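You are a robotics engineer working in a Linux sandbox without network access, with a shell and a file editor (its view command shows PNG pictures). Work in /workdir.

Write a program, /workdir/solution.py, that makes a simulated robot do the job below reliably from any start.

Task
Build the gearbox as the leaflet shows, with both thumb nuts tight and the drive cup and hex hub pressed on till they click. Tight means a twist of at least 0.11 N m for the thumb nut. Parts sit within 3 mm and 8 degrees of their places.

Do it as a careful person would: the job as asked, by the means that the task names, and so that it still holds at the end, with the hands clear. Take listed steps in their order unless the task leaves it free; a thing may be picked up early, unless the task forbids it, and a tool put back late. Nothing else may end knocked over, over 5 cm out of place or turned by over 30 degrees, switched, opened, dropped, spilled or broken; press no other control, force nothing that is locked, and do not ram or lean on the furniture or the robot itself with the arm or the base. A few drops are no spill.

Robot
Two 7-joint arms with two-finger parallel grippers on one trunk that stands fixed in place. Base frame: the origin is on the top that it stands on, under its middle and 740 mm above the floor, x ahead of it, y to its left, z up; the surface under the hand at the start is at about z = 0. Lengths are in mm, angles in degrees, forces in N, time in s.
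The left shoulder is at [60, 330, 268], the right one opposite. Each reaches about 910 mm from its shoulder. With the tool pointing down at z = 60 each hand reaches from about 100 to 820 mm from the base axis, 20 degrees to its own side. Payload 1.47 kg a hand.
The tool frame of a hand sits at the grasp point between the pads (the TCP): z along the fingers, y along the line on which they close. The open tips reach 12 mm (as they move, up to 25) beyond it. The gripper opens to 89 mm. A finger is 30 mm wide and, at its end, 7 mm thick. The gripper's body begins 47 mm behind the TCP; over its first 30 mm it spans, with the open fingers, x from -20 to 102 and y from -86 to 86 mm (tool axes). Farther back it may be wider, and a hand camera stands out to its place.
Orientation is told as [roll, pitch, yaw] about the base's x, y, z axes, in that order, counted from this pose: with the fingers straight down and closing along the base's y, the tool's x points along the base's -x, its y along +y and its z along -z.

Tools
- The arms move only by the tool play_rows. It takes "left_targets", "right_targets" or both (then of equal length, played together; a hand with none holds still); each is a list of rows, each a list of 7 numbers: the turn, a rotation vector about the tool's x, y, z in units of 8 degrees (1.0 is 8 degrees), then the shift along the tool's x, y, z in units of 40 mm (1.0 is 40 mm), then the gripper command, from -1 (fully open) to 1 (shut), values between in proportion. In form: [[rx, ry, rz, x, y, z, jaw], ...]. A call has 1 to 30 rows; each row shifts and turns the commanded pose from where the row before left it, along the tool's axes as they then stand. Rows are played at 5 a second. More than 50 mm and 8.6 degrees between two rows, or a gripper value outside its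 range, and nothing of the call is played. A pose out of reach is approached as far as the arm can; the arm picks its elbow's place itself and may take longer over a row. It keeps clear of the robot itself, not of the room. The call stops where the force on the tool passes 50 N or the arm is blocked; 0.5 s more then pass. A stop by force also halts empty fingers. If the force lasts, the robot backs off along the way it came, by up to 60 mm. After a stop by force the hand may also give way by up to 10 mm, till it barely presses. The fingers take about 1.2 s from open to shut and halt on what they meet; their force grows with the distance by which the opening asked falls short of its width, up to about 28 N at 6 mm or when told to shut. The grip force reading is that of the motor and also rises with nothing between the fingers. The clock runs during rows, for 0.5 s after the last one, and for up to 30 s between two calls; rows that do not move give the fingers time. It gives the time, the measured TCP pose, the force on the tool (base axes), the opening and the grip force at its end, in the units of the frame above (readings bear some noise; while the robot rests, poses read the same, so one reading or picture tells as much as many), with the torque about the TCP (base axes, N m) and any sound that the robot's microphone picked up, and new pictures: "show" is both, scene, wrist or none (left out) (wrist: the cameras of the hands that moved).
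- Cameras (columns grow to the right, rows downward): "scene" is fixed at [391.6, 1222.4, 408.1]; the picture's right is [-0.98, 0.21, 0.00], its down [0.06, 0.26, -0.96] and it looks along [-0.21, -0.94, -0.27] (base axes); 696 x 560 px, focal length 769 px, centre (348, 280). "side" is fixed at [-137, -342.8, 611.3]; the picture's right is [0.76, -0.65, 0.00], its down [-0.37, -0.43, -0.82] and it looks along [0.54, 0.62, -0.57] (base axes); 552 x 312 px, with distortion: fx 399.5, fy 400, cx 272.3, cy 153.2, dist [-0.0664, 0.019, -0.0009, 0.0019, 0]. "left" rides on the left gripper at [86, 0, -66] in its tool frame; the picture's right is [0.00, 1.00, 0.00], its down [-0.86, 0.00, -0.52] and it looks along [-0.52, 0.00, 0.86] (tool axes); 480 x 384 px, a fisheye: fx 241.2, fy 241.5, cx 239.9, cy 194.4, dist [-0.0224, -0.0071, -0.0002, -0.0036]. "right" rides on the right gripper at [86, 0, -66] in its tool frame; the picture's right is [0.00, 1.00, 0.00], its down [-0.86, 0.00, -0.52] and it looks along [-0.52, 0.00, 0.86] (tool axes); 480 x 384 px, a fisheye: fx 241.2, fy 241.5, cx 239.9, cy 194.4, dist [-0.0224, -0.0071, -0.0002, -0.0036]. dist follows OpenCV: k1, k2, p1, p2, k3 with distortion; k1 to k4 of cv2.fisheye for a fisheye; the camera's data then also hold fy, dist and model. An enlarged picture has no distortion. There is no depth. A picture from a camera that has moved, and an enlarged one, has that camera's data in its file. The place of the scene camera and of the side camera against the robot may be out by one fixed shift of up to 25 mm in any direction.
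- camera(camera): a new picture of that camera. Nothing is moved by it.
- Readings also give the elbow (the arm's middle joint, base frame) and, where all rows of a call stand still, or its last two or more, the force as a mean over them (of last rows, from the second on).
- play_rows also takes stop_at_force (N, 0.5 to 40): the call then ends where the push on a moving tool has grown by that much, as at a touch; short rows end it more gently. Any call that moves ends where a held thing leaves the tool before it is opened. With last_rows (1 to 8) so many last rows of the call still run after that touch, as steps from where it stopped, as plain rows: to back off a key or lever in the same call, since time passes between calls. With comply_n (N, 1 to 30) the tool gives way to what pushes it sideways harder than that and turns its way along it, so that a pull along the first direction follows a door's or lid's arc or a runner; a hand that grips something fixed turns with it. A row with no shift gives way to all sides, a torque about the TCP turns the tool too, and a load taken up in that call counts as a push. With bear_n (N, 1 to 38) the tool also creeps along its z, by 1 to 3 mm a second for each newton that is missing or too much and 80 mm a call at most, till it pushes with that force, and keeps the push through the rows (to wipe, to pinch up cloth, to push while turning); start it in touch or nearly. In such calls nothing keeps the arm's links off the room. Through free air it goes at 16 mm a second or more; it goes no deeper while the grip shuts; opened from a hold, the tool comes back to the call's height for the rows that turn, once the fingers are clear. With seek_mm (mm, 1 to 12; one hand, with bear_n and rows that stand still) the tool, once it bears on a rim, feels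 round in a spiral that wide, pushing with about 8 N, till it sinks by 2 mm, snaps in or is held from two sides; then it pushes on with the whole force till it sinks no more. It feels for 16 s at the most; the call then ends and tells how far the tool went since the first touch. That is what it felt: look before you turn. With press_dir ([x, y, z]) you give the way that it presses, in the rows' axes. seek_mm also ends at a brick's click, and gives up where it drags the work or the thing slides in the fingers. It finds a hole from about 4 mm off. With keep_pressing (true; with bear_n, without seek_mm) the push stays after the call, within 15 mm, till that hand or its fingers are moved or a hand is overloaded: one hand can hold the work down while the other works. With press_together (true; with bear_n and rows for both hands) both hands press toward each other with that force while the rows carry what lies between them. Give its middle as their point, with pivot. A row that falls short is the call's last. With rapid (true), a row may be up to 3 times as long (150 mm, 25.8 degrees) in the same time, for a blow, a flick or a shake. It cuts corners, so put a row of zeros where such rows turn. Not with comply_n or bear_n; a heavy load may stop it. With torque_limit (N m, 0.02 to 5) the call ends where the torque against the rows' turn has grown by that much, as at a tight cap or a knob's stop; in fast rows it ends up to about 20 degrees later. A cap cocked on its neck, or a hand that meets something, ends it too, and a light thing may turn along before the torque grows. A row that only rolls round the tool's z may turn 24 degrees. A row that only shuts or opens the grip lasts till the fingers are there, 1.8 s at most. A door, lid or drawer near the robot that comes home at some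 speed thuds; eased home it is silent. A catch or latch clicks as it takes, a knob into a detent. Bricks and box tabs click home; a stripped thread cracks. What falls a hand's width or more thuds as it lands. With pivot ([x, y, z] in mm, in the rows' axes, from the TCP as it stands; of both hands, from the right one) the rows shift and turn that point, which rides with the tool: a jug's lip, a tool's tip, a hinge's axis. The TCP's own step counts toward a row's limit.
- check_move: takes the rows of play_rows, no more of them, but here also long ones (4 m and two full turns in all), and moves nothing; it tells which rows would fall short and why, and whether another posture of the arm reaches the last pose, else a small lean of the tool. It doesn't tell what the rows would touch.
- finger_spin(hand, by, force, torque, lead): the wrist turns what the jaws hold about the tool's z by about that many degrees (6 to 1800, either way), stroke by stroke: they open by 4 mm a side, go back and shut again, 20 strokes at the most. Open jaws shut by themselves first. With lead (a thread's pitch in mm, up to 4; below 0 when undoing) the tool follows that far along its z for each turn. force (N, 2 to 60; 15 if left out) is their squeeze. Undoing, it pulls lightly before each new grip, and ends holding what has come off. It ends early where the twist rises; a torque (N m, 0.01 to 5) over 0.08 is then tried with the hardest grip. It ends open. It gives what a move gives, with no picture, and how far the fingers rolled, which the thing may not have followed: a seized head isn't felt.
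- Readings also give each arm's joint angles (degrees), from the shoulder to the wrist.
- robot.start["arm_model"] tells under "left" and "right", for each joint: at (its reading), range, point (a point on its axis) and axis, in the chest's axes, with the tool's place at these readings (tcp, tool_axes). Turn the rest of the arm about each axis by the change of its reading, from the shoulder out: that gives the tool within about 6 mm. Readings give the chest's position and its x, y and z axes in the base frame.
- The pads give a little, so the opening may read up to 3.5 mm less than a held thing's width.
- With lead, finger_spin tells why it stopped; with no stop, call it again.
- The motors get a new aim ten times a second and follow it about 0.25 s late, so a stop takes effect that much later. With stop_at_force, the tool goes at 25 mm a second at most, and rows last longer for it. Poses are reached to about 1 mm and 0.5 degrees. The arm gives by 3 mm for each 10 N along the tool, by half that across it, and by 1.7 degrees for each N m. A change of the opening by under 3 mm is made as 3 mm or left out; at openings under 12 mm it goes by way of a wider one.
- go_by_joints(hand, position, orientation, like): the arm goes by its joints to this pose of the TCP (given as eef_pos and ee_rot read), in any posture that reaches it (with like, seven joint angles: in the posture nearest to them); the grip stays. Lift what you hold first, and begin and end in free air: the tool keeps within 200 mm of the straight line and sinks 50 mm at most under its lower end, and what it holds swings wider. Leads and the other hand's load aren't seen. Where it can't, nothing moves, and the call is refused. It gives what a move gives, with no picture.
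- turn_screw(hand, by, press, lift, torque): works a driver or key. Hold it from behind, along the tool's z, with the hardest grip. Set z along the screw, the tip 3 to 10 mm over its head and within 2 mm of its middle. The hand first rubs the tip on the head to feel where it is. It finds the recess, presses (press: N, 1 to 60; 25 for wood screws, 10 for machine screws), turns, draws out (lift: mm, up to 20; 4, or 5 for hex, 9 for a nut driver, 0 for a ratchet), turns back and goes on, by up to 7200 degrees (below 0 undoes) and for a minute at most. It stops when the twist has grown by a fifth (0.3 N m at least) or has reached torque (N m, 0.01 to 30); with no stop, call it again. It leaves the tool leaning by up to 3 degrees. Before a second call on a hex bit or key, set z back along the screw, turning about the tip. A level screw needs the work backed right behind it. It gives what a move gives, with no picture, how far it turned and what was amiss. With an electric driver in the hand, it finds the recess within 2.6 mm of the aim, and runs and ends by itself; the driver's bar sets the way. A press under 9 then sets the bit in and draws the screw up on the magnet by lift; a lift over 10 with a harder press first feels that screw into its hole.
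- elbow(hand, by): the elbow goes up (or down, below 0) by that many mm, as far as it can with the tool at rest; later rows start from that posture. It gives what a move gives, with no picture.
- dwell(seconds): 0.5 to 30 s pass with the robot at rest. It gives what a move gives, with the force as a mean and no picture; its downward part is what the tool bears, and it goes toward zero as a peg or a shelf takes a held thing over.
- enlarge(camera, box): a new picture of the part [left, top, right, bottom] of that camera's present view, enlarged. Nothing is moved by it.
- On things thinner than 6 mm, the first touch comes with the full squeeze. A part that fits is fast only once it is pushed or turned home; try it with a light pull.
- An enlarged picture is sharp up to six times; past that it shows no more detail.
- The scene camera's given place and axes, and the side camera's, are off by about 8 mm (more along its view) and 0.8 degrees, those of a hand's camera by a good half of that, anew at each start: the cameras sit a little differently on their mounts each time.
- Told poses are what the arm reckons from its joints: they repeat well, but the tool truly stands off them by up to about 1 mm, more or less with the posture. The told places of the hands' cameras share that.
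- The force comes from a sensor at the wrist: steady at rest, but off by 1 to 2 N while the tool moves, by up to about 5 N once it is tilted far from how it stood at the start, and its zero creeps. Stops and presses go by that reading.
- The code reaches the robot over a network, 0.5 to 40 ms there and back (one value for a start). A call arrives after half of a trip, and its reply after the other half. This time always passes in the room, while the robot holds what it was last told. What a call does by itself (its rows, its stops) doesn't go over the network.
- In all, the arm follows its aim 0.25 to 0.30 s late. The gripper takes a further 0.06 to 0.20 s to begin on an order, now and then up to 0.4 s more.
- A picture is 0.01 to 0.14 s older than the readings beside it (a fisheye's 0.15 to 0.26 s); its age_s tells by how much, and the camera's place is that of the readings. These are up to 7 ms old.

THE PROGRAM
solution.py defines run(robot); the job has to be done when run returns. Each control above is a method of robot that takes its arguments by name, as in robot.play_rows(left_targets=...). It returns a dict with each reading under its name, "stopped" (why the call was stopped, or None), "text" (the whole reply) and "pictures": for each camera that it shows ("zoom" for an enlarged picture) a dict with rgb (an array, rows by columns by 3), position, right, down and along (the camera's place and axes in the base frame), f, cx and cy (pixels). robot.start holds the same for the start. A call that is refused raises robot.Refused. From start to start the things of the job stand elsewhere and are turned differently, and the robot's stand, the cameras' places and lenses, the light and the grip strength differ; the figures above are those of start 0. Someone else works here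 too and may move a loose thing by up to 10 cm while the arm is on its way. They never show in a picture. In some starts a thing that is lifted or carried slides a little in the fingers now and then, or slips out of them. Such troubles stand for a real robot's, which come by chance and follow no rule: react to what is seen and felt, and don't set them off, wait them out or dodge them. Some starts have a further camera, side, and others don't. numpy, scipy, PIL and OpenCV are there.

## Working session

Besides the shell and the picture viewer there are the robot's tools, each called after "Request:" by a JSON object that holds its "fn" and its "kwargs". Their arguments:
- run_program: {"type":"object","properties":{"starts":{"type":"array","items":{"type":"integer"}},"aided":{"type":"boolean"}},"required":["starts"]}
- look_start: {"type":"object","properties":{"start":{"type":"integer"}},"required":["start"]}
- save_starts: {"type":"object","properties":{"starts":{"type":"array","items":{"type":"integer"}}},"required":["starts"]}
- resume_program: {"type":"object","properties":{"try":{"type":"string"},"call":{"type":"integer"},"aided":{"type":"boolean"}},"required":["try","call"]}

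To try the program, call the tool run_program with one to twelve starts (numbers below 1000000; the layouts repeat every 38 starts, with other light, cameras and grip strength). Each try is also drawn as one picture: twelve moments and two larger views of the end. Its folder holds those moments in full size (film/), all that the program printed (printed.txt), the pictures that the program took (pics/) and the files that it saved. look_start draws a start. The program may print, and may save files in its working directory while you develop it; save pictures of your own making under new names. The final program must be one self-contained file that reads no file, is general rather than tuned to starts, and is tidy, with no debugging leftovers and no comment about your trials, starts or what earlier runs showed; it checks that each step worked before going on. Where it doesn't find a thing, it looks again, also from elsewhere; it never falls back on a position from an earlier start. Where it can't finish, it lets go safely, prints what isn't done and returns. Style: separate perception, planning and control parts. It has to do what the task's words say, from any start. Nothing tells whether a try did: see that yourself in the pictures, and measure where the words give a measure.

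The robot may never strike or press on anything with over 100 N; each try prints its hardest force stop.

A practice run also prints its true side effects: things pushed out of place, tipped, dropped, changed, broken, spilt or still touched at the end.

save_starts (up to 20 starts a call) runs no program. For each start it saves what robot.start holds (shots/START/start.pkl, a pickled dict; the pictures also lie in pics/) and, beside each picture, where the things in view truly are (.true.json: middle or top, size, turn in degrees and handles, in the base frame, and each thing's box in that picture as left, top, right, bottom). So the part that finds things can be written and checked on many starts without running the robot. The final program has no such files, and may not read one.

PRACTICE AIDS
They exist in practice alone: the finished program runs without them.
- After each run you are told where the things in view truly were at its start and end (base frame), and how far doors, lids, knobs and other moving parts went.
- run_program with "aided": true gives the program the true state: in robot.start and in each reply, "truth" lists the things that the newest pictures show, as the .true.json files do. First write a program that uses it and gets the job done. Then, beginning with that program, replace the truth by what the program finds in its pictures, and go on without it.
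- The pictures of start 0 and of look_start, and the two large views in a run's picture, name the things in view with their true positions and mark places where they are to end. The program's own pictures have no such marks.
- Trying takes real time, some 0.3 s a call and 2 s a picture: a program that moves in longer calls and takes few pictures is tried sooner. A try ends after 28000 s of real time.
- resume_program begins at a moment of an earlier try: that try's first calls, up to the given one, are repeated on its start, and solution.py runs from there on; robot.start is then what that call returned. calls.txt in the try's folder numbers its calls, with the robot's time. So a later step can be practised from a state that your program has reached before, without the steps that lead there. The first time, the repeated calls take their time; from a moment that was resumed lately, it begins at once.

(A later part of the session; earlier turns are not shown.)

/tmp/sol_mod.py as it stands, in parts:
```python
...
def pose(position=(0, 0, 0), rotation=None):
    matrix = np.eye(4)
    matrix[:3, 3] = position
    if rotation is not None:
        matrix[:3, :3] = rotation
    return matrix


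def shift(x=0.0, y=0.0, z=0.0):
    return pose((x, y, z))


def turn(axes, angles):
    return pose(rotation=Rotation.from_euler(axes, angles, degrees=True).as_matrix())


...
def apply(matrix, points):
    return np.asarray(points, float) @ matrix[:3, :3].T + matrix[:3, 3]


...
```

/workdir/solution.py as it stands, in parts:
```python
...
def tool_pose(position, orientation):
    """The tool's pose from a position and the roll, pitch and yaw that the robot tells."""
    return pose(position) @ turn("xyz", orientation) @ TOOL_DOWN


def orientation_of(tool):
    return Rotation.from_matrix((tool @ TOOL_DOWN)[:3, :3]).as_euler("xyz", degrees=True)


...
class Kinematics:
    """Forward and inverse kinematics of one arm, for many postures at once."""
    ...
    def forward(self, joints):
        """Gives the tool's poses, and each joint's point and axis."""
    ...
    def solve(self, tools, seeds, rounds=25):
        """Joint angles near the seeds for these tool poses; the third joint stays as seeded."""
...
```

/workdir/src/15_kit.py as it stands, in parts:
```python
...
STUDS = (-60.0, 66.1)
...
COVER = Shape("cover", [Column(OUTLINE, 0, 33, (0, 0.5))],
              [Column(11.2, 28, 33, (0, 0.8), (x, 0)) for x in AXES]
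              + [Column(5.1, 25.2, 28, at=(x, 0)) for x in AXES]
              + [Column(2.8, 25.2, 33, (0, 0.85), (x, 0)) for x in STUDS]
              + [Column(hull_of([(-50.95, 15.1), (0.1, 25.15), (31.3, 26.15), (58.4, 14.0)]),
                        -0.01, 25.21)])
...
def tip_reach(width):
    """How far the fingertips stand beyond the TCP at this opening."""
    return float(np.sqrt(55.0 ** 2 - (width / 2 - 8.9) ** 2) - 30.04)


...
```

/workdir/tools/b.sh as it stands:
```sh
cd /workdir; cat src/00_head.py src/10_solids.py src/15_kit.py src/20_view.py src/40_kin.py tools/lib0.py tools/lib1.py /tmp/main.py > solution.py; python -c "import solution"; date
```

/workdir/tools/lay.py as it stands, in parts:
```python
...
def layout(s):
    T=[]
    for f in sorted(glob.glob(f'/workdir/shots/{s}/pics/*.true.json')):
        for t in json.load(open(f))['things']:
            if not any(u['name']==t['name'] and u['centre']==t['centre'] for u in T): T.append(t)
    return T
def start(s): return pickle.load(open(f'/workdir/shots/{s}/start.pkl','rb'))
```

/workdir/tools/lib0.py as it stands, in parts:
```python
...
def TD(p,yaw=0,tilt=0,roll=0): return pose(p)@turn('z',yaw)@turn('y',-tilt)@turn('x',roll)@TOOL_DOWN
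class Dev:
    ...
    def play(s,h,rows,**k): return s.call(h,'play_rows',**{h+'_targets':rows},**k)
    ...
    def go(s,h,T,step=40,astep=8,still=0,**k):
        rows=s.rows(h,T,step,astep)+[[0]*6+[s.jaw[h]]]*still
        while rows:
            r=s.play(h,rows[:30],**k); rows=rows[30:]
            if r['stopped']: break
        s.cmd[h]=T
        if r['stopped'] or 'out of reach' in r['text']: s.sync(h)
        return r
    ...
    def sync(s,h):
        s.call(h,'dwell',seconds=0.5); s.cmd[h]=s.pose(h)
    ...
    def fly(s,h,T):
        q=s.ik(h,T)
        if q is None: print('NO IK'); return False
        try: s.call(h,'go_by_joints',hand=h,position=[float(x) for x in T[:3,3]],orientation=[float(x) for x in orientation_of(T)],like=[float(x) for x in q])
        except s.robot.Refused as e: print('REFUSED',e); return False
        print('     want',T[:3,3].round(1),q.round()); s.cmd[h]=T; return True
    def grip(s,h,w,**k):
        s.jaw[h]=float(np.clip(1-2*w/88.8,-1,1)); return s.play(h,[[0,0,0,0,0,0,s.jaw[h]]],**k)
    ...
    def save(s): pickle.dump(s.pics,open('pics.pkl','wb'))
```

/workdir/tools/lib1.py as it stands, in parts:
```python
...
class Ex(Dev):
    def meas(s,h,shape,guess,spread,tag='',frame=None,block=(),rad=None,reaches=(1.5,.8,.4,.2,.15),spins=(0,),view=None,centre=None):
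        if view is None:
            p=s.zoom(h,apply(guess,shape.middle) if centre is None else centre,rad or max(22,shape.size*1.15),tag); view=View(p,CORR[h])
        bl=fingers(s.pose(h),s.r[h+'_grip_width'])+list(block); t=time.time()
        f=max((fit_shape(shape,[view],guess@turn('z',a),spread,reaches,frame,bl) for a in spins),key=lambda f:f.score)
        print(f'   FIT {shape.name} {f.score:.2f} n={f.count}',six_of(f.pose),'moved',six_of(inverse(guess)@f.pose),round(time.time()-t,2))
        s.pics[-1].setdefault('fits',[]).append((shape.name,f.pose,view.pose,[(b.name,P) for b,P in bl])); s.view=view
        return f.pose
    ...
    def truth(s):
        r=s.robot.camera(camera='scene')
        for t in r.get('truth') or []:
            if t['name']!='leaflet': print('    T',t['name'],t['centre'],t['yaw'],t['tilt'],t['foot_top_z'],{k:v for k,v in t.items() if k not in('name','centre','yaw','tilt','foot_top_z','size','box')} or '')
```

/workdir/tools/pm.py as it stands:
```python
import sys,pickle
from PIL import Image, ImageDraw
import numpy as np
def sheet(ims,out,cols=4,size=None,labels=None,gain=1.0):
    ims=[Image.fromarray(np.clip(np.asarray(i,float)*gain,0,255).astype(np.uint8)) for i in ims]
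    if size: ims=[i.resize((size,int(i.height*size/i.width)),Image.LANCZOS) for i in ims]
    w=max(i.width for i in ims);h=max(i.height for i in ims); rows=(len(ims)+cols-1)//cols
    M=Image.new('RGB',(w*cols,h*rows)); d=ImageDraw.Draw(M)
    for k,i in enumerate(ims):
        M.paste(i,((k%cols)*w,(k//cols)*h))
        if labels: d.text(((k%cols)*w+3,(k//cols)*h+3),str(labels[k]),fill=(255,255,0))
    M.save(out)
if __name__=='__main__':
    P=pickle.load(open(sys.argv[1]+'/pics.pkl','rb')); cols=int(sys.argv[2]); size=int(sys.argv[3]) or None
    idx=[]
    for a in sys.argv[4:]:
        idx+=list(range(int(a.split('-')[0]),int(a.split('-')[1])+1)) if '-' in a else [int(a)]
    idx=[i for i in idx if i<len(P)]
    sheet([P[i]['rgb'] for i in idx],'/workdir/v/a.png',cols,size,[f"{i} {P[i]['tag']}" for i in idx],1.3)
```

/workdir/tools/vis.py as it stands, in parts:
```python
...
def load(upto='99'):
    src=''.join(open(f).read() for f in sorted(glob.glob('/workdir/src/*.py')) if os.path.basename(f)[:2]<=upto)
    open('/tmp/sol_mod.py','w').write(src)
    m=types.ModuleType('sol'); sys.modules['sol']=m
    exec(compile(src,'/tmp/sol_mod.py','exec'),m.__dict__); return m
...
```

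Request:
{"fn": "resume_program", "kwargs": {"try": "016_start9", "call": 274, "aided": true}}

```text
start 9: the program ran to its end; ended at 388 s after 42 calls; force stops 0; side effects: gearbox base is still touched; gearbox nut is still touched; picture: runs/017_start9/film.png
truly, at the start (base frame, mm): gearbox base middle [222.0, -91.0, 27.0], turned -171.0 degrees; skate bearing middle [301.0, 124.0, 17.0], turned -73.0 degrees; skate bearing middle [313.0, 84.0, 17.0], turned -73.0 degrees; skate bearing middle [325.0, 44.0, 17.0], turned -73.0 degrees; skate bearing middle [341.0, 136.0, 17.0], turned -73.0 degrees; skate bearing middle [353.0, 96.0, 17.0], turned -73.0 degrees; skate bearing middle [365.0, 56.0, 17.0], turned -73.0 degrees; input gear middle [325.0, -223.0, 28.0], turned -73.0 degrees; cluster gear middle [478.0, -115.0, 21.0], turned -44.0 degrees; output gear middle [389.0, -299.0, 28.0], turned 9.0 degrees; gearbox cover middle [176.0, 76.0, 16.0], turned 126.0 degrees; thumb nut middle [328.0, -327.0, 7.0], turned 175.0 degrees; thumb nut middle [174.0, -298.0, 7.0], turned 23.0 degrees; drive cup middle [380.0, -44.0, 8.0], turned -11.0 degrees; hex hub middle [367.0, -92.0, 8.0], turned 14.0 degrees; leaflet middle [630.0, -69.0, 133.0], turned -90.0 degrees
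truly, at the end (base frame, mm): gearbox base middle [237.0, -86.0, 27.0], turned -168.0 degrees; skate bearing middle [301.0, 124.0, 17.0], turned -74.0 degrees; skate bearing middle [341.0, 136.0, 17.0], turned -74.0 degrees; skate bearing middle [353.0, 95.0, 17.0], turned -74.0 degrees; input gear middle [271.0, -79.0, 33.0], turned -69.0 degrees; cluster gear middle [240.0, -85.0, 26.0], turned -41.0 degrees; output gear middle [209.0, -92.0, 33.0], turned 11.0 degrees; gearbox cover middle [237.0, -85.0, 26.0], turned -169.0 degrees; thumb nut middle [299.0, -73.0, 51.0], turned -94.0 degrees; thumb nut middle [174.0, -298.0, 7.0], turned 23.0 degrees; drive cup middle [271.0, -79.0, 57.0], turned 49.0 degrees; hex hub middle [359.0, -67.0, 8.0], turned 86.0 degrees; bearing rack middle [333.0, 89.0, 9.0], turned -74.0 degrees; gear rack middle [245.0, -255.0, 6.0], turned -90.0 degrees; leaflet middle [630.0, -69.0, 133.0], turned -90.0 degrees
```

```bash
cd /workdir; cut -c1-250 runs/017_start9/log.txt | grep -v "rack\|rod end\|peg stand\|skate\| gear" ; python tools/pm.py runs/017_start9 3 400 0-30
```

```text
 play_r t=340.6 (1.0) r [262.8, -64.7, 157.0] [0.2, -43.5, -100.1] F [0.4, 0.9, 0.5] T [-0.06, 0.02, -0.03] w 30.0 0.1 q   
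 play_r t=342.0 (1.6) r [262.9, -64.7, 157.0] [0.2, -43.5, -100.1] F [0.41, 0.98, 0.47] T [-0.07, 0.0, -0.03] w 0.0 21.9 q   
 go_by_ t=343.8 (2.8) r [266.1, -87.0, 150.0] [-0.1, 0.1, -171.2] F [0.3, -0.6, 0.8] T [0.05, 0.02, 0.01] w 0.0 21.9 q [49, -24, 0, 154, 0, 50, 41]  
     want [265.6 -87.  150. ] [ 50. -24.   0. 154.  -0.  50.  41.]
 dwell t=344.8 (1.9) r [266.1, -87.0, 150.0] [-0.1, 0.0, -171.1] F [0.11, -0.43, 0.66] T [0.04, 0.0, 0.0] w 0.0 22.7 q   
  pic 0 cover 735.9
   FIT cover 0.42 n=832 [ 236.04  -89.98    9.95   -0.01    0.01 -171.03] moved [-1.51 -1.12 -0.05 -0.01 -0.    0.97] 0.19
  pic 1 cup 1790.6
   FIT drive cup 0.61 n=162 [ 266.93  -85.24   47.01   -0.03    0.08 -171.03] moved [-0.    0.13  0.06 -0.05 -0.01  0.  ] 0.01
 play_r t=346.0 (1.6) r [266.6, -85.3, 100.1] [0.0, -0.1, -171.1] F [-0.4, -0.1, 1.0] T [0.0, -0.07, 0.0] w 0.0 22.6 q   
 play_r t=347.5 (7.2) r [266.8, -85.3, 97.6] [-0.1, 0.0, -171.1] F [0.0, 0.4, 1.1] T [-0.07, 0.02, 0.0] w 0.0 22.0 q  STOP:stopped in row 4 (right hand): the force on the tool changed by as much as was asked; the commanded pose now lies on the row's 
 dwell t=348.5 (4.4) r [266.8, -85.2, 97.6] [-0.1, 0.0, -171.1] F [0.01, 0.4, 0.97] T [-0.06, 0.01, 0.0] w 0.0 22.1 q   
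 play_r t=350.1 (8.3) r [267.6, -83.5, 95.2] [-0.3, 0.2, -171.1] F [-0.51, -0.14, 7.08] T [-0.12, 0.05, 0.0] w 0.0 22.2 q   ['heard: snap']
 play_r t=351.7 (8.5) r [268.5, -82.3, 94.3] [-0.4, 0.3, -171.1] F [-1.56, -1.5, 16.47] T [-0.15, 0.09, 0.01] w 0.0 21.7 q   
 play_r t=353.2 (10.5) r [269.2, -81.5, 93.9] [-0.4, 0.3, -171.1] F [-3.87, -3.28, 25.03] T [-0.17, 0.12, 0.01] w 0.0 22.2 q   
 play_r t=354.8 (10.4) r [269.9, -80.5, 93.8] [-0.4, 0.4, -171.1] F [-5.06, -4.53, 31.33] T [-0.26, 0.18, 0.0] w 0.0 21.8 q   
 play_r t=356.4 (9.8) r [270.3, -80.0, 93.7] [-0.6, 0.5, -171.1] F [-5.19, -4.58, 36.78] T [-0.28, 0.21, 0.0] w 0.0 21.9 q   
time_s: 356.4
left_eef_pos: [400.3, 270.0, 300.0]
left_ee_rot: [-0.1, -0.2, -180.0]
left_force: [-0.2, -0.4, 0.0]
left_mean force: [-0.11, -0.48, -0.02]
left_ft_torque: [0.06, -0.03, 0.0]
left_grip_width: 20.0
left_grasp_force: 0.0
left_joint angles: [9.2, -25.8, 0.7, 129.8, 0.2, 76.2, 9.8]
left_elbow: [-19.0, 342.0, 554.9]
right_eef_pos: [270.3, -80.0, 93.7]
right_ee_rot: [-0.6, 0.5, -171.1]
right_force: [-5.3, -4.5, 37.5]
right_mean force: [-5.19, -4.58, 36.78]
right_ft_torque: [-0.28, 0.21, 0.0]
right_grip_width: 0.0
right_grasp_force: 21.9
right_joint angles: [48.7, -14.3, 1.2, 157.0, 0.7, 36.5, 40.4]
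right_elbow: [44.9, -345.2, 564.8]
right joints allow a turn about the tool's z of: [140.0, -260.0]
chest position: [0.0, -0.1, 267.9]
chest axes: [[1.0, 0.0, 0.0003], [0.0, 1.0, -0.0001], [-0.0003, 0.0001, 1.0]]
 dwell t=357.4 (7.4) r [270.7, -79.7, 93.7] [-0.6, 0.6, -171.1] F [-5.0, -4.29, 37.46] T [-0.27, 0.2, 0.0] w 0.0 22.3 q   
 play_r t=358.6 (4.5) r [266.9, -84.4, 115.3] [0.1, 0.2, -171.1] F [-0.35, -0.39, 0.56] T [0.01, -0.05, 0.01] w 0.0 21.3 q   
    T thumb nut [297.0, -78.0, 51.0] -78.0 0 [45.0, 58.0] 
    T thumb nut [174.0, -298.0, 7.0] 23.0 0 [0.0, 13.0] 
    T drive cup [269.0, -83.0, 57.0] 43.0 0 [44.0, 70.0] 
    T hex hub [359.0, -67.0, 8.0] 86.0 88 [-5.0, 21.0] 
 play_r t=359.7 (1.2) r [266.9, -84.4, 115.2] [0.1, 0.2, -171.1] F [-0.25, -0.13, 0.14] T [0.0, -0.06, 0.01] w 24.0 0.1 q   
 play_r t=360.5 (1.1) l [400.4, 270.0, 299.9] [-0.1, -0.2, -180.0] F [-0.13, -0.48, 0.0] T [0.06, -0.02, 0.0] w 20.0 0.0 q   
 go_by_ t=364.4 (5.9) l [169.4, -32.4, 130.9] [-0.1, 50.0, 99.9] F [-0.2, 3.8, -2.9] T [-0.7, -0.08, -0.07] w 20.0 0.1 q [47, -22, 33, 162, 146, 17, -140]  
     want [169.3 -32.4 131.4] [  49.  -21.   30.  161.  147.   16. -141.]
 play_r t=365.4 (1.3) l [169.1, -92.6, 96.9] [-0.1, 50.1, 99.9] F [0.0, 3.9, -2.6] T [-0.69, -0.06, -0.09] w 20.0 0.1 q   
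 play_r t=366.5 (1.7) l [169.8, -92.8, 71.3] [0.0, 50.0, 99.9] F [-0.3, 3.8, -2.6] T [-0.67, -0.08, -0.06] w 20.0 0.0 q   
 play_r t=367.9 (5.5) l [169.7, -92.8, 71.2] [-0.1, 50.0, 99.9] F [0.04, 3.87, -2.47] T [-0.64, -0.08, -0.06] w 4.4 25.8 q   
  pic 2 cover 561.0
   FIT cover 0.44 n=1031 [ 236.74  -88.29    9.87   -0.02    0.01 -170.89] moved [-0.96 -1.56 -0.08 -0.   -0.01  0.14] 0.18
 play_r t=368.9 (9.1) r [292.4, -83.4, 111.2] [0.5, -0.7, -170.9] F [-0.1, -0.1, 0.0] T [0.02, -0.06, 0.01] w 24.0 0.0 q   
 play_r t=370.8 (13.4) r [292.1, -83.3, 111.2] [-1.1, 0.1, -19.7] F [0.0, 0.0, 0.4] T [-0.02, -0.02, 0.01] w 24.0 0.0 q   
 play_r t=372.2 (10.9) r [297.0, -75.7, 74.0] [0.7, 0.3, -19.7] F [-0.5, 4.7, 29.4] T [0.23, 0.36, 0.01] w 32.5 18.5 q   
STROKE 0
 play_r t=373.5 (14.3) r [297.3, -76.9, 77.2] [1.3, 0.1, -32.8] F [-5.1, -3.5, 12.1] T [-0.05, -0.04, 0.02] w 28.1 13.2 q  STOP:stopped in row 5 (right hand): the torque grew by the amount asked; the commanded pose is now the measured one ['stopped i
 dwell t=374.5 (9.2) r [297.2, -76.4, 80.9] [1.1, 0.3, -32.6] F [-5.0, -4.13, 14.29] T [-0.04, 0.07, 0.02] w 19.2 16.2 q   
 play_r t=375.6 (11.3) r [297.9, -76.1, 82.1] [0.6, 0.4, -35.8] F [0.0, 0.7, 0.4] T [-0.1, -0.04, 0.01] w 0.0 23.0 q  STOP:stopped in row 3 (right hand): the held thing left the tool; the commanded pose is now the measured one ['stopped in row 3 (rig
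 dwell t=376.6 (5.9) r [297.9, -76.2, 82.1] [0.7, 0.4, -35.8] F [0.06, 0.41, 0.78] T [-0.06, -0.01, 0.01] w 0.0 22.5 q   
    T thumb nut [298.0, -73.0, 51.0] -94.0 0 [45.0, 58.0] 
    T thumb nut [174.0, -298.0, 7.0] 23.0 0 [0.0, 13.0] 
    T drive cup [270.0, -79.0, 57.0] 49.0 0 [44.0, 70.0] 
    T hex hub [359.0, -67.0, 8.0] 86.0 88 [-5.0, 21.0] 
 play_r t=377.8 (9.2) r [297.9, -76.2, 82.1] [0.7, 0.4, -37.3] F [-0.01, 0.46, 0.07] T [-0.08, -0.01, 0.01] w 0.0 22.9 q   
 play_r t=378.9 (11.1) r [297.9, -76.2, 82.1] [0.7, 0.4, -38.8] F [-0.06, 0.31, 0.68] T [-0.06, -0.04, 0.01] w 0.0 22.4 q   
 play_r t=380.1 (10.7) r [297.9, -76.2, 82.1] [0.7, 0.4, -40.5] F [0.26, -0.06, 0.85] T [0.0, 0.03, 0.0] w 0.0 22.5 q   
 play_r t=381.3 (7.9) r [297.9, -76.2, 82.1] [0.7, 0.4, -41.7] F [0.04, -0.28, 1.02] T [0.05, -0.02, 0.01] w 0.0 22.8 q   
 play_r t=382.4 (10.2) r [297.9, -76.2, 82.1] [0.7, 0.4, -43.4] F [0.16, -0.12, 0.59] T [0.0, 0.01, 0.01] w 0.0 22.9 q   
 play_r t=383.6 (11.3) r [297.9, -76.2, 82.1] [0.7, 0.4, -44.9] F [0.3, 0.36, 0.9] T [-0.08, 0.0, 0.01] w 0.0 22.6 q   
 play_r t=384.8 (8.6) r [298.0, -76.2, 82.1] [0.7, 0.4, -46.5] F [0.27, 0.22, 0.34] T [-0.04, -0.01, -0.01] w 0.0 22.3 q   
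 play_r t=385.9 (8.3) r [298.0, -76.2, 82.1] [0.7, 0.4, -47.7] F [0.52, 0.13, 0.89] T [-0.02, 0.04, 0.01] w 0.0 22.2 q   
 play_r t=387.7 (15.5) r [297.8, -76.0, 82.1] [0.5, 0.6, -67.8] F [-0.25, 0.17, 0.54] T [-0.03, -0.05, 0.0] w 0.0 22.6 q   
    T thumb nut [299.0, -73.0, 51.0] -94.0 0 [45.0, 58.0] 
    T thumb nut [174.0, -298.0, 7.0] 23.0 0 [0.0, 13.0] 
    T drive cup [271.0, -79.0, 57.0] 49.0 0 [44.0, 70.0] 
    T hex hub [359.0, -67.0, 8.0] 86.0 88 [-5.0, 21.0] 
```

```bash
cd /workdir
cat > /tmp/main.py <<'E'
def run(robot):
    import sys; sys.stdout=open('log.txt','w',buffering=1)
    d=Ex(robot); h='right'
    try: job(d,h)
    finally: d.save()
def corner(P,yaw,tilt,w):
    T=TD([0,0,0],yaw,tilt); T[:3,3]=np.array(P)-T[:3,:3]@[12*np.sign(tilt),0,tip_reach(w)-4]; return T
def cover(d,h,Cv,at):
    return d.meas(h,COVER,Cv,(2,2,.5,.2,.2,2),'cover',rad=60,centre=apply(Cv,at),reaches=(3,2,1.2,.6,.3,.2,.15))
def job(d,h):
    Cv=pose([228.1,-89.7,10.1])@turn('z',-170.7); z=47.6; l='left'
    d.grip(l,20); H=corner(apply(Cv,[STUDS[1],0,39]),100,-50,5)
    d.fly(l,shift(0,60,60)@H); d.go(l,shift(0,0,25)@H); d.go(l,H,step=10); d.grip(l,0)
    Cv=cover(d,h,Cv,[-40,0,33])
    c=apply(Cv,[STUDS[0],0,0]); y0=340; N=11; A=23.9
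    d.play(h,[[0,0,-151/7/8,0,0,0,d.jaw[h]]]*7); d.cmd[h]=d.cmd[h]@turn('z',-151)
    T=TD([*c[:2],z+8+24.9],y0)
    op=1-2*22/88.8; d.jaw[h]=op
    d.go(h,T,step=10,still=1); n=N
    for k in range(13):
        print('STROKE',k,z)
        r=d.play(h,[[0]*6+[1]]+[[0,0,A/8,0,0,A*.8/360/40,1]]*N,torque_limit=.1); d.jaw[h]=1
        back=(y0-r[h+'_ee_rot'][2])%360
        if r['stopped']:
            d.sync(h); r=d.play(h,[[0,0,3/8,0,0,0,1]]*4,torque_limit=.1); d.sync(h)
            if r['stopped']: break
            back=(y0-r[h+'_ee_rot'][2])%360
        z-=back*.8/360; n=int(back/23.9)+1
        T=TD([*c[:2],z+8+24.9],y0); e=T[2,3]-d.pose(h)[2,3]
        d.play(h,[[0]*6+[op]]+[[0,0,-back/n/8,0,0,0,op]]*n+([[0,0,0,0,0,-e/40,op]] if abs(e)>.7 else [])); d.jaw[h]=op; d.cmd[h]=d.pose(h)
    d.truth()
    for k in range(6):
        r=d.play(h,[[0,0,2/8,0,0,0,1]]+[[0]*6+[1]]*2)
        if 'crack' in r['text']: break
    r=d.play(h,[[0,0,5/8,0,0,0,1]]*4+[[0]*6+[1]]*2); d.truth()
    r=d.play(h,[[0,0,15/8,0,0,0,1]]*4+[[0]*6+[1]]*2); d.truth()
E
sh tools/b.sh
```

```text
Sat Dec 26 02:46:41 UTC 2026
```

Request:
{"fn": "resume_program", "kwargs": {"try": "012_start9", "call": 196, "aided": true}}

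```text
start 9: the program ran to its end; ended at 293 s after 39 calls; force stops 0; side effects: gearbox base is still touched; gearbox nut is still touched; picture: runs/018_start9/film.png
truly, at the start (base frame, mm): gearbox base middle [222.0, -91.0, 27.0], turned -171.0 degrees; skate bearing middle [301.0, 124.0, 17.0], turned -73.0 degrees; skate bearing middle [313.0, 84.0, 17.0], turned -73.0 degrees; skate bearing middle [325.0, 44.0, 17.0], turned -73.0 degrees; skate bearing middle [341.0, 136.0, 17.0], turned -73.0 degrees; skate bearing middle [353.0, 96.0, 17.0], turned -73.0 degrees; skate bearing middle [365.0, 56.0, 17.0], turned -73.0 degrees; input gear middle [325.0, -223.0, 28.0], turned -73.0 degrees; cluster gear middle [478.0, -115.0, 21.0], turned -44.0 degrees; output gear middle [389.0, -299.0, 28.0], turned 9.0 degrees; gearbox cover middle [176.0, 76.0, 16.0], turned 126.0 degrees; thumb nut middle [328.0, -327.0, 7.0], turned 175.0 degrees; thumb nut middle [174.0, -298.0, 7.0], turned 23.0 degrees; drive cup middle [380.0, -44.0, 8.0], turned -11.0 degrees; hex hub middle [367.0, -92.0, 8.0], turned 14.0 degrees; leaflet middle [630.0, -69.0, 133.0], turned -90.0 degrees
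truly, at the end (base frame, mm): gearbox base middle [225.0, -90.0, 27.0], turned -171.0 degrees; skate bearing middle [301.0, 124.0, 17.0], turned -74.0 degrees; skate bearing middle [341.0, 136.0, 17.0], turned -74.0 degrees; skate bearing middle [353.0, 95.0, 17.0], turned -74.0 degrees; input gear middle [260.0, -85.0, 33.0], turned -74.0 degrees; cluster gear middle [229.0, -90.0, 26.0], turned -44.0 degrees; output gear middle [198.0, -95.0, 33.0], turned 9.0 degrees; gearbox cover middle [226.0, -91.0, 26.0], turned -171.0 degrees; thumb nut middle [288.0, -81.0, 49.0], turned 129.0 degrees; thumb nut middle [174.0, -298.0, 7.0], turned 23.0 degrees; drive cup middle [380.0, -44.0, 8.0], turned -11.0 degrees; hex hub middle [367.0, -92.0, 8.0], turned 14.0 degrees; bearing rack middle [333.0, 89.0, 9.0], turned -74.0 degrees; gear rack middle [245.0, -255.0, 6.0], turned -90.0 degrees; leaflet middle [630.0, -69.0, 133.0], turned -90.0 degrees
```

```bash
cd /workdir; cut -c1-210 runs/018_start9/log.txt | grep -v "rack\|rod end\|peg stand\|skate\| gear\|cup\|hub\|174.0"
```

```text
 play_r t=210.7 (1.5) l [463.0, 4.8, 345.4] [0.0, -0.1, 0.0] F [0.05, -0.08, -0.06] T [0.01, 0.01, 0.0] w 20.0 0.0 q   
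 go_by_ t=215.6 (7.6) l [161.6, -31.9, 131.4] [-0.2, 49.9, 99.9] F [-0.1, 3.8, -2.7] T [-0.69, -0.06, -0.08] w 20.0 0.0 q [49, -22, 33, 162, 148, 16, -141]  
     want [161.5 -32.4 131.5] [  51.  -22.   30.  161.  149.   15. -143.]
 play_r t=216.6 (1.5) l [161.4, -92.6, 96.7] [-0.1, 49.9, 100.0] F [0.0, 4.1, -2.8] T [-0.72, -0.06, -0.1] w 20.0 0.1 q   
 play_r t=217.8 (1.9) l [161.3, -92.4, 71.2] [0.0, 50.0, 100.0] F [-0.5, 4.1, -2.7] T [-0.71, -0.09, -0.05] w 20.0 0.0 q   
 play_r t=219.1 (3.8) l [161.2, -92.4, 71.2] [0.0, 50.0, 100.0] F [-0.33, 3.92, -2.66] T [-0.71, -0.08, -0.06] w 4.8 26.2 q   
  pic 0 cover 583.9
   FIT cover 0.50 n=1048 [ 227.93  -89.76    9.9    -0.02    0.01 -170.71] moved [ 0.17  0.03 -0.2  -0.   -0.01 -0.01] 0.2
 play_r t=221.4 (9.7) r [287.8, -79.7, 108.9] [-0.4, 0.3, -19.9] F [-0.1, 0.4, 0.5] T [-0.07, -0.02, 0.0] w 23.6 0.1 q   
 play_r t=222.8 (7.0) r [287.0, -81.1, 80.9] [-0.4, 0.3, -19.9] F [-0.1, 0.9, 0.6] T [-0.14, -0.02, 0.01] w 23.6 0.0 q   
STROKE 0 47.6
 play_r t=226.2 (27.9) r [287.7, -80.7, 80.4] [0.1, 0.0, 76.7] F [-0.9, -0.4, 3.8] T [-0.06, 0.03, 0.03] w 17.6 28.3 q   
 play_r t=229.5 (15.5) r [287.0, -80.4, 79.7] [-0.2, 0.2, -19.4] F [0.2, 0.4, 0.3] T [-0.06, 0.03, 0.0] w 21.6 0.1 q   
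STROKE 1 47.01488888888889
 play_r t=232.9 (16.5) r [287.4, -80.9, 78.9] [0.1, 0.0, 77.5] F [-0.1, 0.6, 0.4] T [-0.07, 0.05, -0.01] w 17.6 27.7 q   
 play_r t=236.1 (11.8) r [287.3, -80.4, 78.4] [-0.2, 0.0, -19.7] F [0.5, 0.4, 0.5] T [-0.06, 0.06, 0.0] w 21.6 0.0 q   
STROKE 2 46.431555555555555
 play_r t=239.4 (19.2) r [287.4, -80.5, 77.9] [0.1, 0.2, 77.0] F [-0.3, 0.3, 0.5] T [-0.04, -0.08, 0.02] w 18.0 28.0 q   
 play_r t=243.2 (17.9) r [287.6, -80.4, 78.2] [-0.3, 0.0, -20.0] F [0.0, 0.3, 0.3] T [-0.05, 0.0, -0.01] w 22.0 0.1 q   
STROKE 3 45.84711111111111
 play_r t=246.8 (21.2) r [287.4, -80.7, 77.6] [0.1, 0.1, 77.2] F [-0.2, 0.2, 0.7] T [0.01, -0.05, 0.01] w 18.0 27.5 q   
 play_r t=249.9 (16.0) r [287.7, -80.9, 76.7] [-0.2, 0.2, -19.7] F [-0.1, 0.5, 0.3] T [-0.08, -0.02, 0.01] w 21.6 0.1 q   
STROKE 4 45.26311111111111
 play_r t=253.3 (33.9) r [287.7, -80.9, 76.3] [0.1, 0.1, 77.1] F [0.2, 0.4, 0.3] T [-0.05, 0.0, -0.01] w 17.6 27.8 q   
 play_r t=256.9 (29.3) r [286.9, -80.4, 77.5] [-0.1, 0.0, -20.1] F [-0.2, 0.4, 0.5] T [-0.08, -0.04, 0.0] w 21.6 0.0 q   
STROKE 5 44.678888888888885
 play_r t=260.2 (33.1) r [287.4, -80.8, 76.8] [0.0, 0.0, 76.9] F [-0.5, 0.3, 0.6] T [-0.01, -0.03, -0.01] w 17.6 28.0 q   
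 play_r t=263.6 (22.2) r [287.3, -80.3, 76.3] [-0.2, -0.2, -19.6] F [0.2, 0.1, 0.9] T [-0.04, 0.0, 0.0] w 21.6 0.1 q   
STROKE 6 44.09422222222222
 play_r t=267.2 (32.2) r [287.4, -80.6, 75.4] [0.1, 0.0, 77.3] F [-0.3, 0.1, 0.7] T [-0.01, 0.0, 0.0] w 18.0 27.6 q   
 play_r t=270.5 (27.2) r [287.7, -80.5, 76.3] [-0.2, -0.1, -19.9] F [0.2, 0.2, 0.7] T [-0.04, 0.01, 0.01] w 21.6 0.0 q   
STROKE 7 43.510444444444445
 play_r t=274.1 (25.4) r [287.8, -80.4, 75.8] [0.0, 0.1, 76.9] F [-0.3, -0.6, 4.1] T [-0.07, 0.0, 0.03] w 18.0 28.3 q   
 play_r t=277.5 (15.0) r [287.4, -80.4, 75.0] [-0.2, 0.2, -19.7] F [0.3, -0.1, 0.7] T [-0.01, 0.01, 0.03] w 21.6 0.1 q   
STROKE 8 42.92577777777778
 play_r t=279.5 (10.8) r [287.9, -80.1, 74.9] [0.0, -0.1, -87.9] F [-0.1, 1.1, 0.3] T [-0.02, 0.01, -0.05] w 17.2 28.1 q  STOP:stopped in row 6 (right hand): the torque grew by the amount asked; the commanded p
 dwell t=280.5 (3.8) r [287.9, -80.2, 74.9] [0.0, -0.1, -88.0] F [-0.16, 1.03, 0.43] T [0.0, 0.02, -0.02] w 17.2 27.9 q   
 play_r t=281.6 (5.3) r [287.8, -80.6, 74.9] [0.0, -0.1, -92.5] F [-0.2, 0.4, 0.7] T [-0.07, -0.02, -0.06] w 17.2 27.8 q  STOP:stopped in row 3 (right hand): the torque grew by the amount asked; the commanded p
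 dwell t=282.6 (2.9) r [287.8, -80.6, 74.9] [0.0, -0.1, -92.4] F [-0.26, 0.45, 0.59] T [-0.05, -0.05, -0.02] w 17.2 27.6 q   
    T thumb nut [288.0, -82.0, 49.0] 162.0 0 [43.0, 56.0] 
 play_r t=283.8 (4.0) r [287.8, -80.7, 74.9] [0.0, -0.1, -94.5] F [0.06, -0.13, 0.5] T [-0.07, -0.06, 0.06] w 17.2 27.5 q   
 play_r t=284.9 (3.8) r [287.8, -80.7, 74.9] [0.0, -0.1, -96.2] F [0.33, -0.22, 0.8] T [-0.03, 0.02, 0.06] w 17.2 28.1 q   
 play_r t=286.1 (4.1) r [287.8, -80.8, 74.9] [0.0, -0.1, -98.2] F [0.5, -0.11, 0.99] T [-0.05, 0.03, 0.07] w 17.2 27.8 q   
 play_r t=287.3 (5.1) r [287.9, -80.9, 74.9] [0.0, -0.1, -100.2] F [0.19, 0.06, 0.46] T [-0.08, 0.01, 0.06] w 17.2 27.8 q   
 play_r t=288.4 (5.4) r [288.0, -81.0, 74.9] [0.0, -0.1, -102.4] F [-0.25, -0.03, 0.35] T [-0.06, -0.06, 0.08] w 17.2 27.5 q   
 play_r t=289.6 (3.9) r [288.0, -81.1, 74.9] [0.0, -0.1, -104.3] F [-0.18, 0.19, 0.89] T [-0.1, -0.06, 0.08] w 17.2 27.9 q   
 play_r t=291.4 (6.5) r [288.2, -80.8, 74.9] [0.2, -0.1, -124.3] F [2.03, -1.63, 0.42] T [-0.06, -0.06, 0.16] w 17.6 28.4 q   
    T thumb nut [287.0, -82.0, 49.0] 136.0 0 [43.0, 56.0] 
 play_r t=293.2 (6.0) r [287.9, -80.7, 74.8] [0.1, 0.0, 175.7] F [0.1, -0.56, 1.0] T [-0.06, -0.03, 0.06] w 17.6 27.4 q   
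    T thumb nut [288.0, -81.0, 49.0] 129.0 0 [43.0, 56.0] 
```

```bash
cd /workdir
cat tools/lay.py; python - <<'E'
import pickle,numpy as np,sys
sys.path.insert(0,'tools')
from pm import sheet
ims=[];lab=[]
for s in (0,3,16,25,31,37):
    P=pickle.load(open(f'runs/011_start{s}/pics.pkl','rb'))
    ims+=[P[0]['rgb'],P[5]['rgb']]; lab+=[f'{s} L',f'{s} R']
sheet(ims,'v/a.png',4,None,lab,1.0)
am=pickle.load(open('shots/9/start.pkl','rb'))['arm_model']
print(am['right']); print(P[0].keys()); print(P[0]['truth'][:2]); print({t['name']:t['size'] for p in P for t in p['truth']})
E
```

```text
import pickle,json,glob,numpy as np
def layout(s):
    T=[]
    for f in sorted(glob.glob(f'/workdir/shots/{s}/pics/*.true.json')):
        for t in json.load(open(f))['things']:
            if not any(u['name']==t['name'] and u['centre']==t['centre'] for u in T): T.append(t)
    return T
def start(s): return pickle.load(open(f'/workdir/shots/{s}/start.pkl','rb'))
{'at': [-69.82, -24.55, 52.55, 122.63, 20.07, 73.83, 154.31], 'range': [[-175.0, 175.0], [-116.0, 118.0], [-175.0, 175.0], [-3.0, 181.0], [-175.0, 175.0], [-95.0, 178.0], [-175.0, 175.0]], 'point': [[60.0, -330.0, 0.0], [60.0, -330.0, 0.0], [18.0, -215.7, 266.5], [67.1, -228.6, 279.8], [393.3, -356.2, 254.6], [393.3, -356.2, 254.6], [461.9, -389.2, 157.7]], 'axis': [[0.0, 0.0, 1.0], [0.9386, 0.3449, 0.0], [-0.1433, 0.39, 0.9096], [0.3217, 0.8875, -0.3299], [0.8655, -0.4169, -0.2778], [0.434, 0.9009, -0.0002], [0.0007, -0.0005, -1.0]], 'slides': [False, False, False, False, False, False, False], 'tcp': [462.0, -389.3, 7.9], 'tool_axes': [[-1.0, 0.0005, -0.0007], [0.0005, 1.0, -0.0005], [0.0007, -0.0005, -1.0]]}
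dict_keys(['position', 'right', 'down', 'along', 'f', 'cx', 'cy', 'fy', 'dist', 'model', 'age_s', 'rgb', 'tag', 'hand', 'read', 'truth'])
[{'name': 'gearbox base', 'centre': [160.0, -49.0, 27.0], 'size': [144.0, 58.0, 54.0], 'yaw': -172.0, 'tilt': 0, 'foot_top_z': [0.0, 54.0]}, {'name': 'skate bearing', 'centre': [172.0, 242.0, 17.0], 'size': [22.0, 22.0, 7.0], 'yaw': -98.0, 'tilt': 0, 'foot_top_z': [13.0, 20.0]}]
{'gearbox base': [144.0, 58.0, 54.0], 'skate bearing': [22.0, 22.0, 7.0], 'input gear': [19.0, 19.0, 55.0], 'cluster gear': [42.0, 42.0, 42.0], 'output gear': [44.0, 44.0, 55.0], 'gearbox cover': [144.0, 58.0, 33.0], 'thumb nut': [18.0, 18.0, 13.0], 'drive cup': [16.0, 16.0, 26.0], 'hex hub': [20.0, 17.0, 24.0], 'leaflet': [420.0, 193.0, 265.0]}
```

View /workdir/v/a.png

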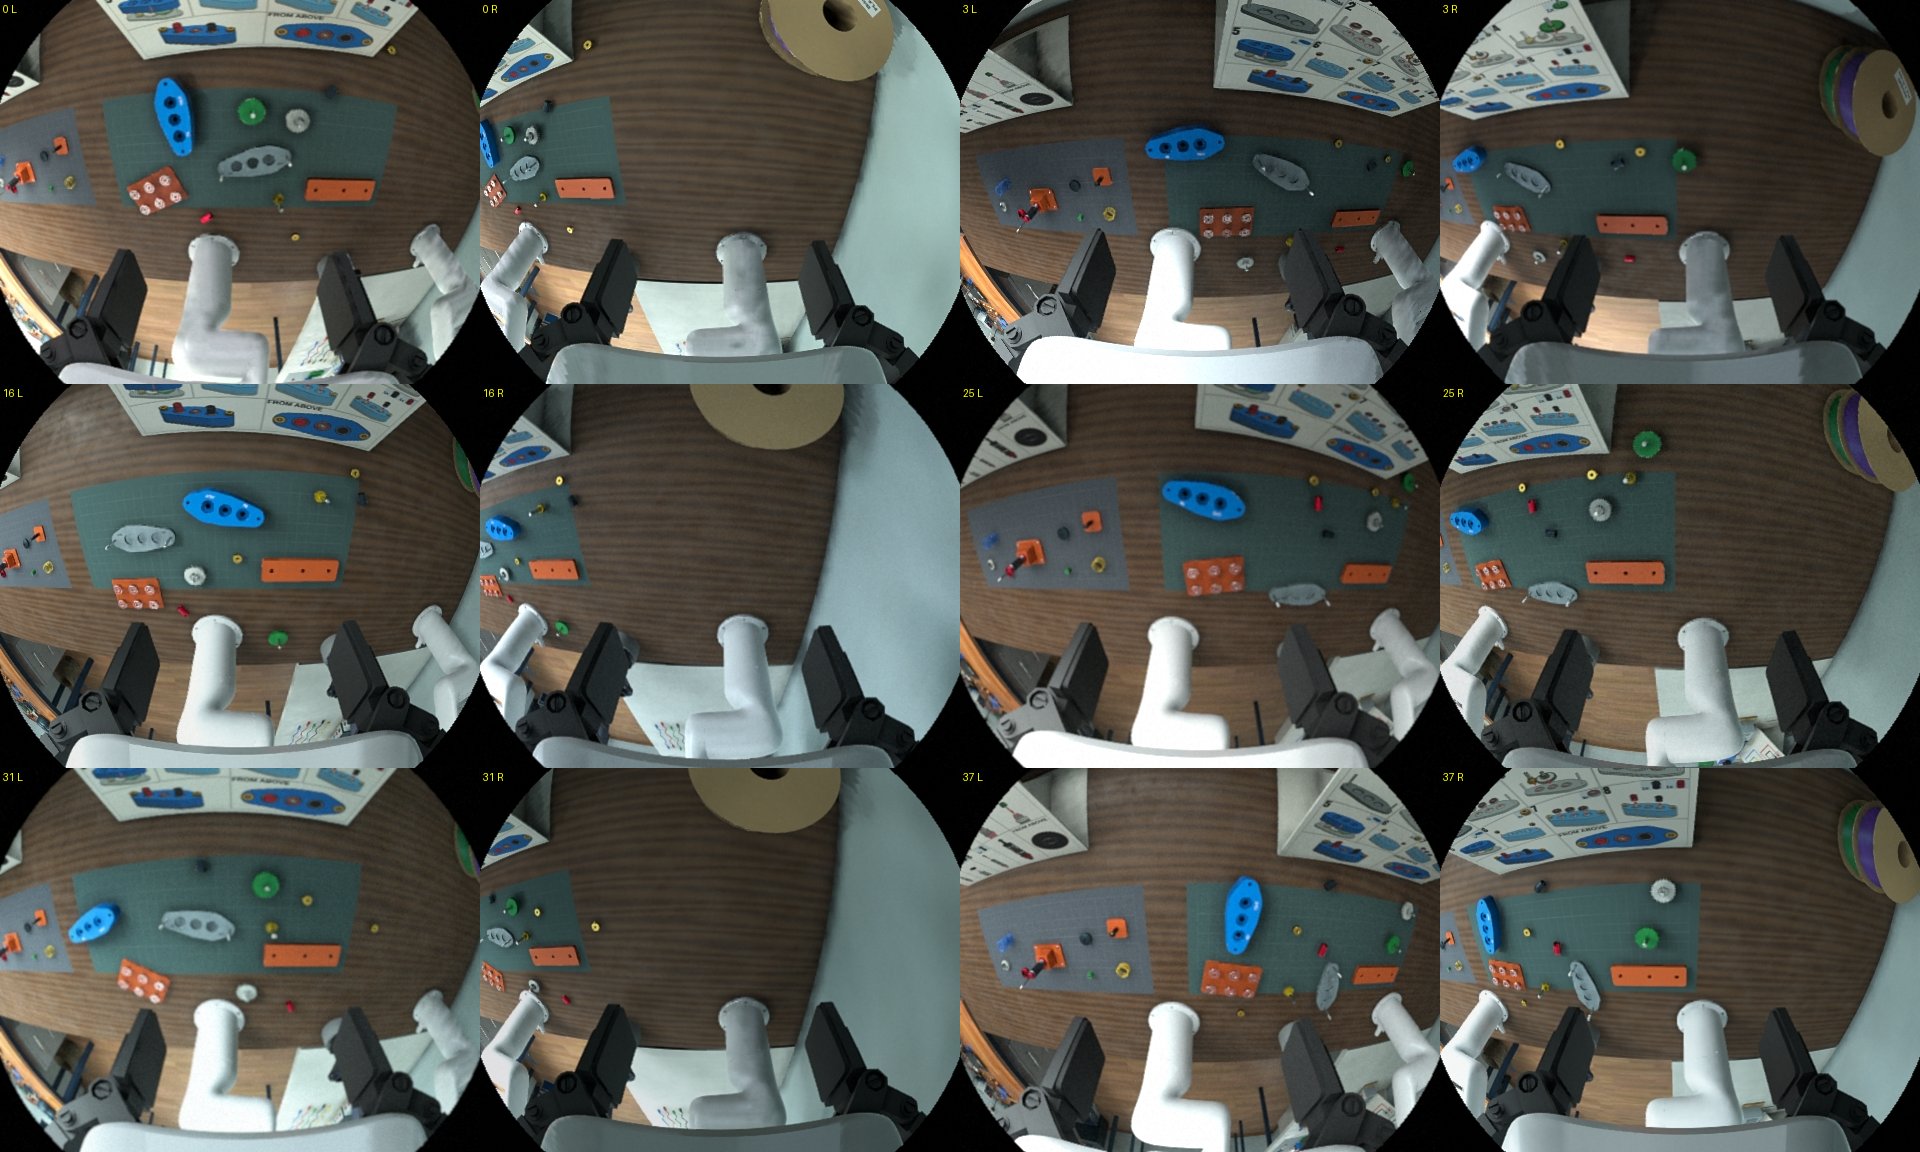

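```bash
cd /workdir && python - <<'E'
from solution import *
am=pickle.load(open('shots/9/start.pkl','rb'))['arm_model']
K=Kinematics(am['right'],np.array([0,0,268.]))
T0=tool_pose([369.6,-106.6,128.8],[-0.2,44.9,-76.6])
q0,ok=K.solve(T0[None],np.array([[20,-5,-5,147,59,55,-132.]])); print(q0,ok)
for q1 in ([60,7,8,124,-9,92,-9],[68,8,0,123,-8,92,-9]):
  for f in (.1,.15,.2,.25,.3,.4,.6,.8,1):
    q=q0[0]+f*(np.array(q1)-q0[0]); T=K.forward(q)[0][0]; print(f,T[:3,3],orientation_of(T),q.round())
T=K.forward([30,-16,5,155,48,42,-110])[0][0]; print(T[:3,3],orientation_of(T))
print(K.forward([0,0,0,0,0,0,0])[1][0],K.forward([0,0,0,0,0,0,0])[2][0],K.forward([0,0,0,0,0,0,0])[0][0])
K=Kinematics(am['left'],np.array([0,0,268.]))
print(K.forward([0,0,0,0,0,0,0])[1][0],K.forward([0,0,0,0,0,0,0])[2][0],K.forward([0,0,0,0,0,0,0])[0][0])
E
ls runs/016_start9/film | head -20
```

```text
[[  19.87   -4.86   -5.    147.42   58.94   54.86 -131.83]] [ True]
0.1 [338.53 -83.2  128.29] [-12.64  41.45 -81.45] [  24.   -4.   -4.  145.   52.   59. -120.]
0.15 [322.66 -74.46 127.81] [-18.03  38.62 -83.25] [  26.   -3.   -3.  144.   49.   60. -113.]
0.2 [306.94 -67.65 127.26] [-22.71  35.15 -84.52] [  28.   -2.   -2.  143.   45.   62. -107.]
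0.25 [291.62 -62.66 126.7 ] [-26.65  31.14 -85.27] [  30.   -2.   -2.  142.   42.   64. -101.]
0.3 [276.96 -59.4  126.18] [-29.86  26.67 -85.54] [ 32.  -1.  -1. 140.  39.  66. -95.]
0.4 [250.42 -57.37 125.52] [-34.28  16.64 -85.02] [ 36.  -0.   0. 138.  32.  70. -83.]
0.6 [212.67 -65.49 127.45] [-35.84  -5.91 -82.5 ] [ 44.   2.   3. 133.  18.  77. -58.]
0.8 [198.08 -77.17 136.64] [-26.63 -28.37 -84.09] [ 52.   5.   5. 129.   5.  85. -34.]
1 [201.97 -78.33 155.89] [ -0.5  -43.49 -99.25] [ 60.   7.   8. 124.  -9.  92.  -9.]
0.1 [339.07 -82.69 128.46] [-12.67  41.55 -81.55] [  25.   -4.   -4.  145.   52.   59. -120.]
0.15 [323.44 -73.65 128.04] [-18.09  38.76 -83.4 ] [  27.   -3.   -4.  144.   49.   60. -113.]
0.2 [307.92 -66.52 127.52] [-22.79  35.33 -84.72] [  29.   -2.   -4.  143.   46.   62. -107.]
0.25 [292.77 -61.21 126.96] [-26.75  31.34 -85.51] [  32.   -2.   -4.  141.   42.   64. -101.]
0.3 [278.24 -57.61 126.42] [-29.98  26.88 -85.82] [ 34.  -1.  -4. 140.  39.  66. -95.]
0.4 [251.83 -54.88 125.64] [-34.42  16.86 -85.35] [ 39.   0.  -3. 138.  32.  70. -83.]
0.6 [213.85 -61.71 127.02] [-35.98  -5.75 -82.91] [ 49.   3.  -2. 133.  19.  77. -58.]
0.8 [198.46 -72.48 135.48] [-26.69 -28.36 -84.59] [ 58.   5.  -1. 128.   5.  85. -34.]
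1 [201.13 -73.2  154.14] [  -0.23  -43.61 -100.04] [ 68.   8.   0. 123.  -8.  92.  -9.]
[304.49 -65.8  129.77] [  0.32  29.95 -71.91]
[[  60.   -330.    268.  ]
 [  60.   -330.    268.  ]
 [  59.96 -330.    561.  ]
 [ 112.44 -330.04  561.03]
 [  34.95 -330.01  903.55]
 [  34.95 -330.01  903.55]
 [ -41.1  -329.94 1000.51]] [[ 0.  0.  1.]
 [ 0.  1.  0.]
 [-0.  0.  1.]
 [ 0.  1. -0.]
 [ 0.  0.  1.]
 [ 0.  1. -0.]
 [-0.  0.  1.]] [[  -1.     -0.     -0.    -41.11]
 [   0.     -1.      0.   -329.9 ]
 [  -0.      0.      1.   1150.31]
 [   0.      0.      0.      1.  ]]
[[  60.    330.    268.  ]
 [  60.    330.    268.  ]
 [  59.93  329.97  561.04]
 [ 112.44  329.97  561.08]
 [  34.95  329.97  903.54]
 [  34.95  329.97  903.54]
 [ -41.12  329.96 1000.58]] [[ 0.  0. -1.]
 [-0.  1.  0.]
 [ 0.  0. -1.]
 [ 0.  1.  0.]
 [-0.  0. -1.]
 [ 0.  1.  0.]
 [-0.  0. -1.]] [[  -1.     -0.      0.    -41.1 ]
 [   0.     -1.     -0.    329.93]
 [   0.     -0.      1.   1150.38]
 [   0.      0.      0.      1.  ]]
00_209s.png
01_221s.png
02_235s.png
03_249s.png
04_250s.png
05_264s.png
06_281s.png
07_296s.png
08_312s.png
09_331s.png
10_334s.png
11_334s.png
```

```bash
cd /workdir && python - <<'E'
import pickle,numpy as np,sys,glob,json
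sys.path.insert(0,'tools')
from lay import *
from pm import sheet
S={}
for s in range(38):
    for t in layout(s): S.setdefault(t['name'],set()).add((tuple(t['size']),tuple(t['foot_top_z'])))
for k,v in S.items(): print(k,sorted(v)[:4])
print([ (s,[ (t['centre'],t['yaw']) for t in layout(s) if t['name']=='gear rack']) for s in range(38) if any(t['name']=='gear rack' for t in layout(s))][:5])
print(sorted(glob.glob('runs/*/pics.pkl'))[:12])
P=pickle.load(open('runs/011_start3/pics.pkl','rb')); Q=pickle.load(open('runs/011_start37/pics.pkl','rb'))
st=start(3)['pictures']
sheet([P[i]['rgb'] for i in (3,4,8)]+[st['scene']['rgb']],'v/a.png',4,500,None,1.2)
E
grep -n "rack" runs/015_start9/log.txt | head -2
```

```text
gearbox base [((144.0, 58.0, 54.0), (0.0, 54.0))]
skate bearing [((22.0, 22.0, 7.0), (13.0, 20.0))]
input gear [((19.0, 19.0, 55.0), (0.0, 55.0))]
cluster gear [((42.0, 42.0, 42.0), (-10.0, 50.0)), ((42.0, 42.0, 42.0), (-10.0, 51.0)), ((42.0, 42.0, 42.0), (0.0, 42.0))]
output gear [((44.0, 44.0, 55.0), (0.0, 55.0))]
gearbox cover [((144.0, 58.0, 33.0), (0.0, 33.0))]
thumb nut [((18.0, 18.0, 13.0), (0.0, 13.0))]
drive cup [((16.0, 16.0, 26.0), (0.0, 16.0))]
hex hub [((20.0, 17.0, 24.0), (0.0, 17.0))]
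bump stop [((13.0, 13.0, 13.0), (0.0, 13.0))]
leaflet [((420.0, 193.0, 265.0), (0.0, 265.0))]
gear rack [((164.0, 50.0, 11.0), (0.0, 11.0))]
short spring [((27.0, 27.0, 18.0), (0.0, 18.0))]
rod end [((12.0, 10.0, 27.0), (13.0, 40.0))]
bearing rack [((122.0, 80.0, 17.0), (0.0, 17.0))]
[(6, [([245.0, -355.0, 6.0], -90.0)]), (7, [([245.0, -455.0, 6.0], -90.0)]), (12, [([245.0, -355.0, 6.0], -90.0)]), (15, [([245.0, -255.0, 6.0], -90.0)]), (17, [([245.0, -455.0, 6.0], -90.0)])]
['runs/005_start9/pics.pkl', 'runs/007_start9/pics.pkl', 'runs/008_start9/pics.pkl', 'runs/009_start9/pics.pkl', 'runs/010_start9/pics.pkl', 'runs/011_start0/pics.pkl', 'runs/011_start1/pics.pkl', 'runs/011_start12/pics.pkl', 'runs/011_start16/pics.pkl', 'runs/011_start2/pics.pkl', 'runs/011_start22/pics.pkl', 'runs/011_start25/pics.pkl']
185:    T gear rack [245.0, -255.0, 6.0] -90.0 0 [0.0, 11.0] 
186:    T bearing rack [333.0, 89.0, 9.0] -74.0 0 [0.0, 17.0] 
```

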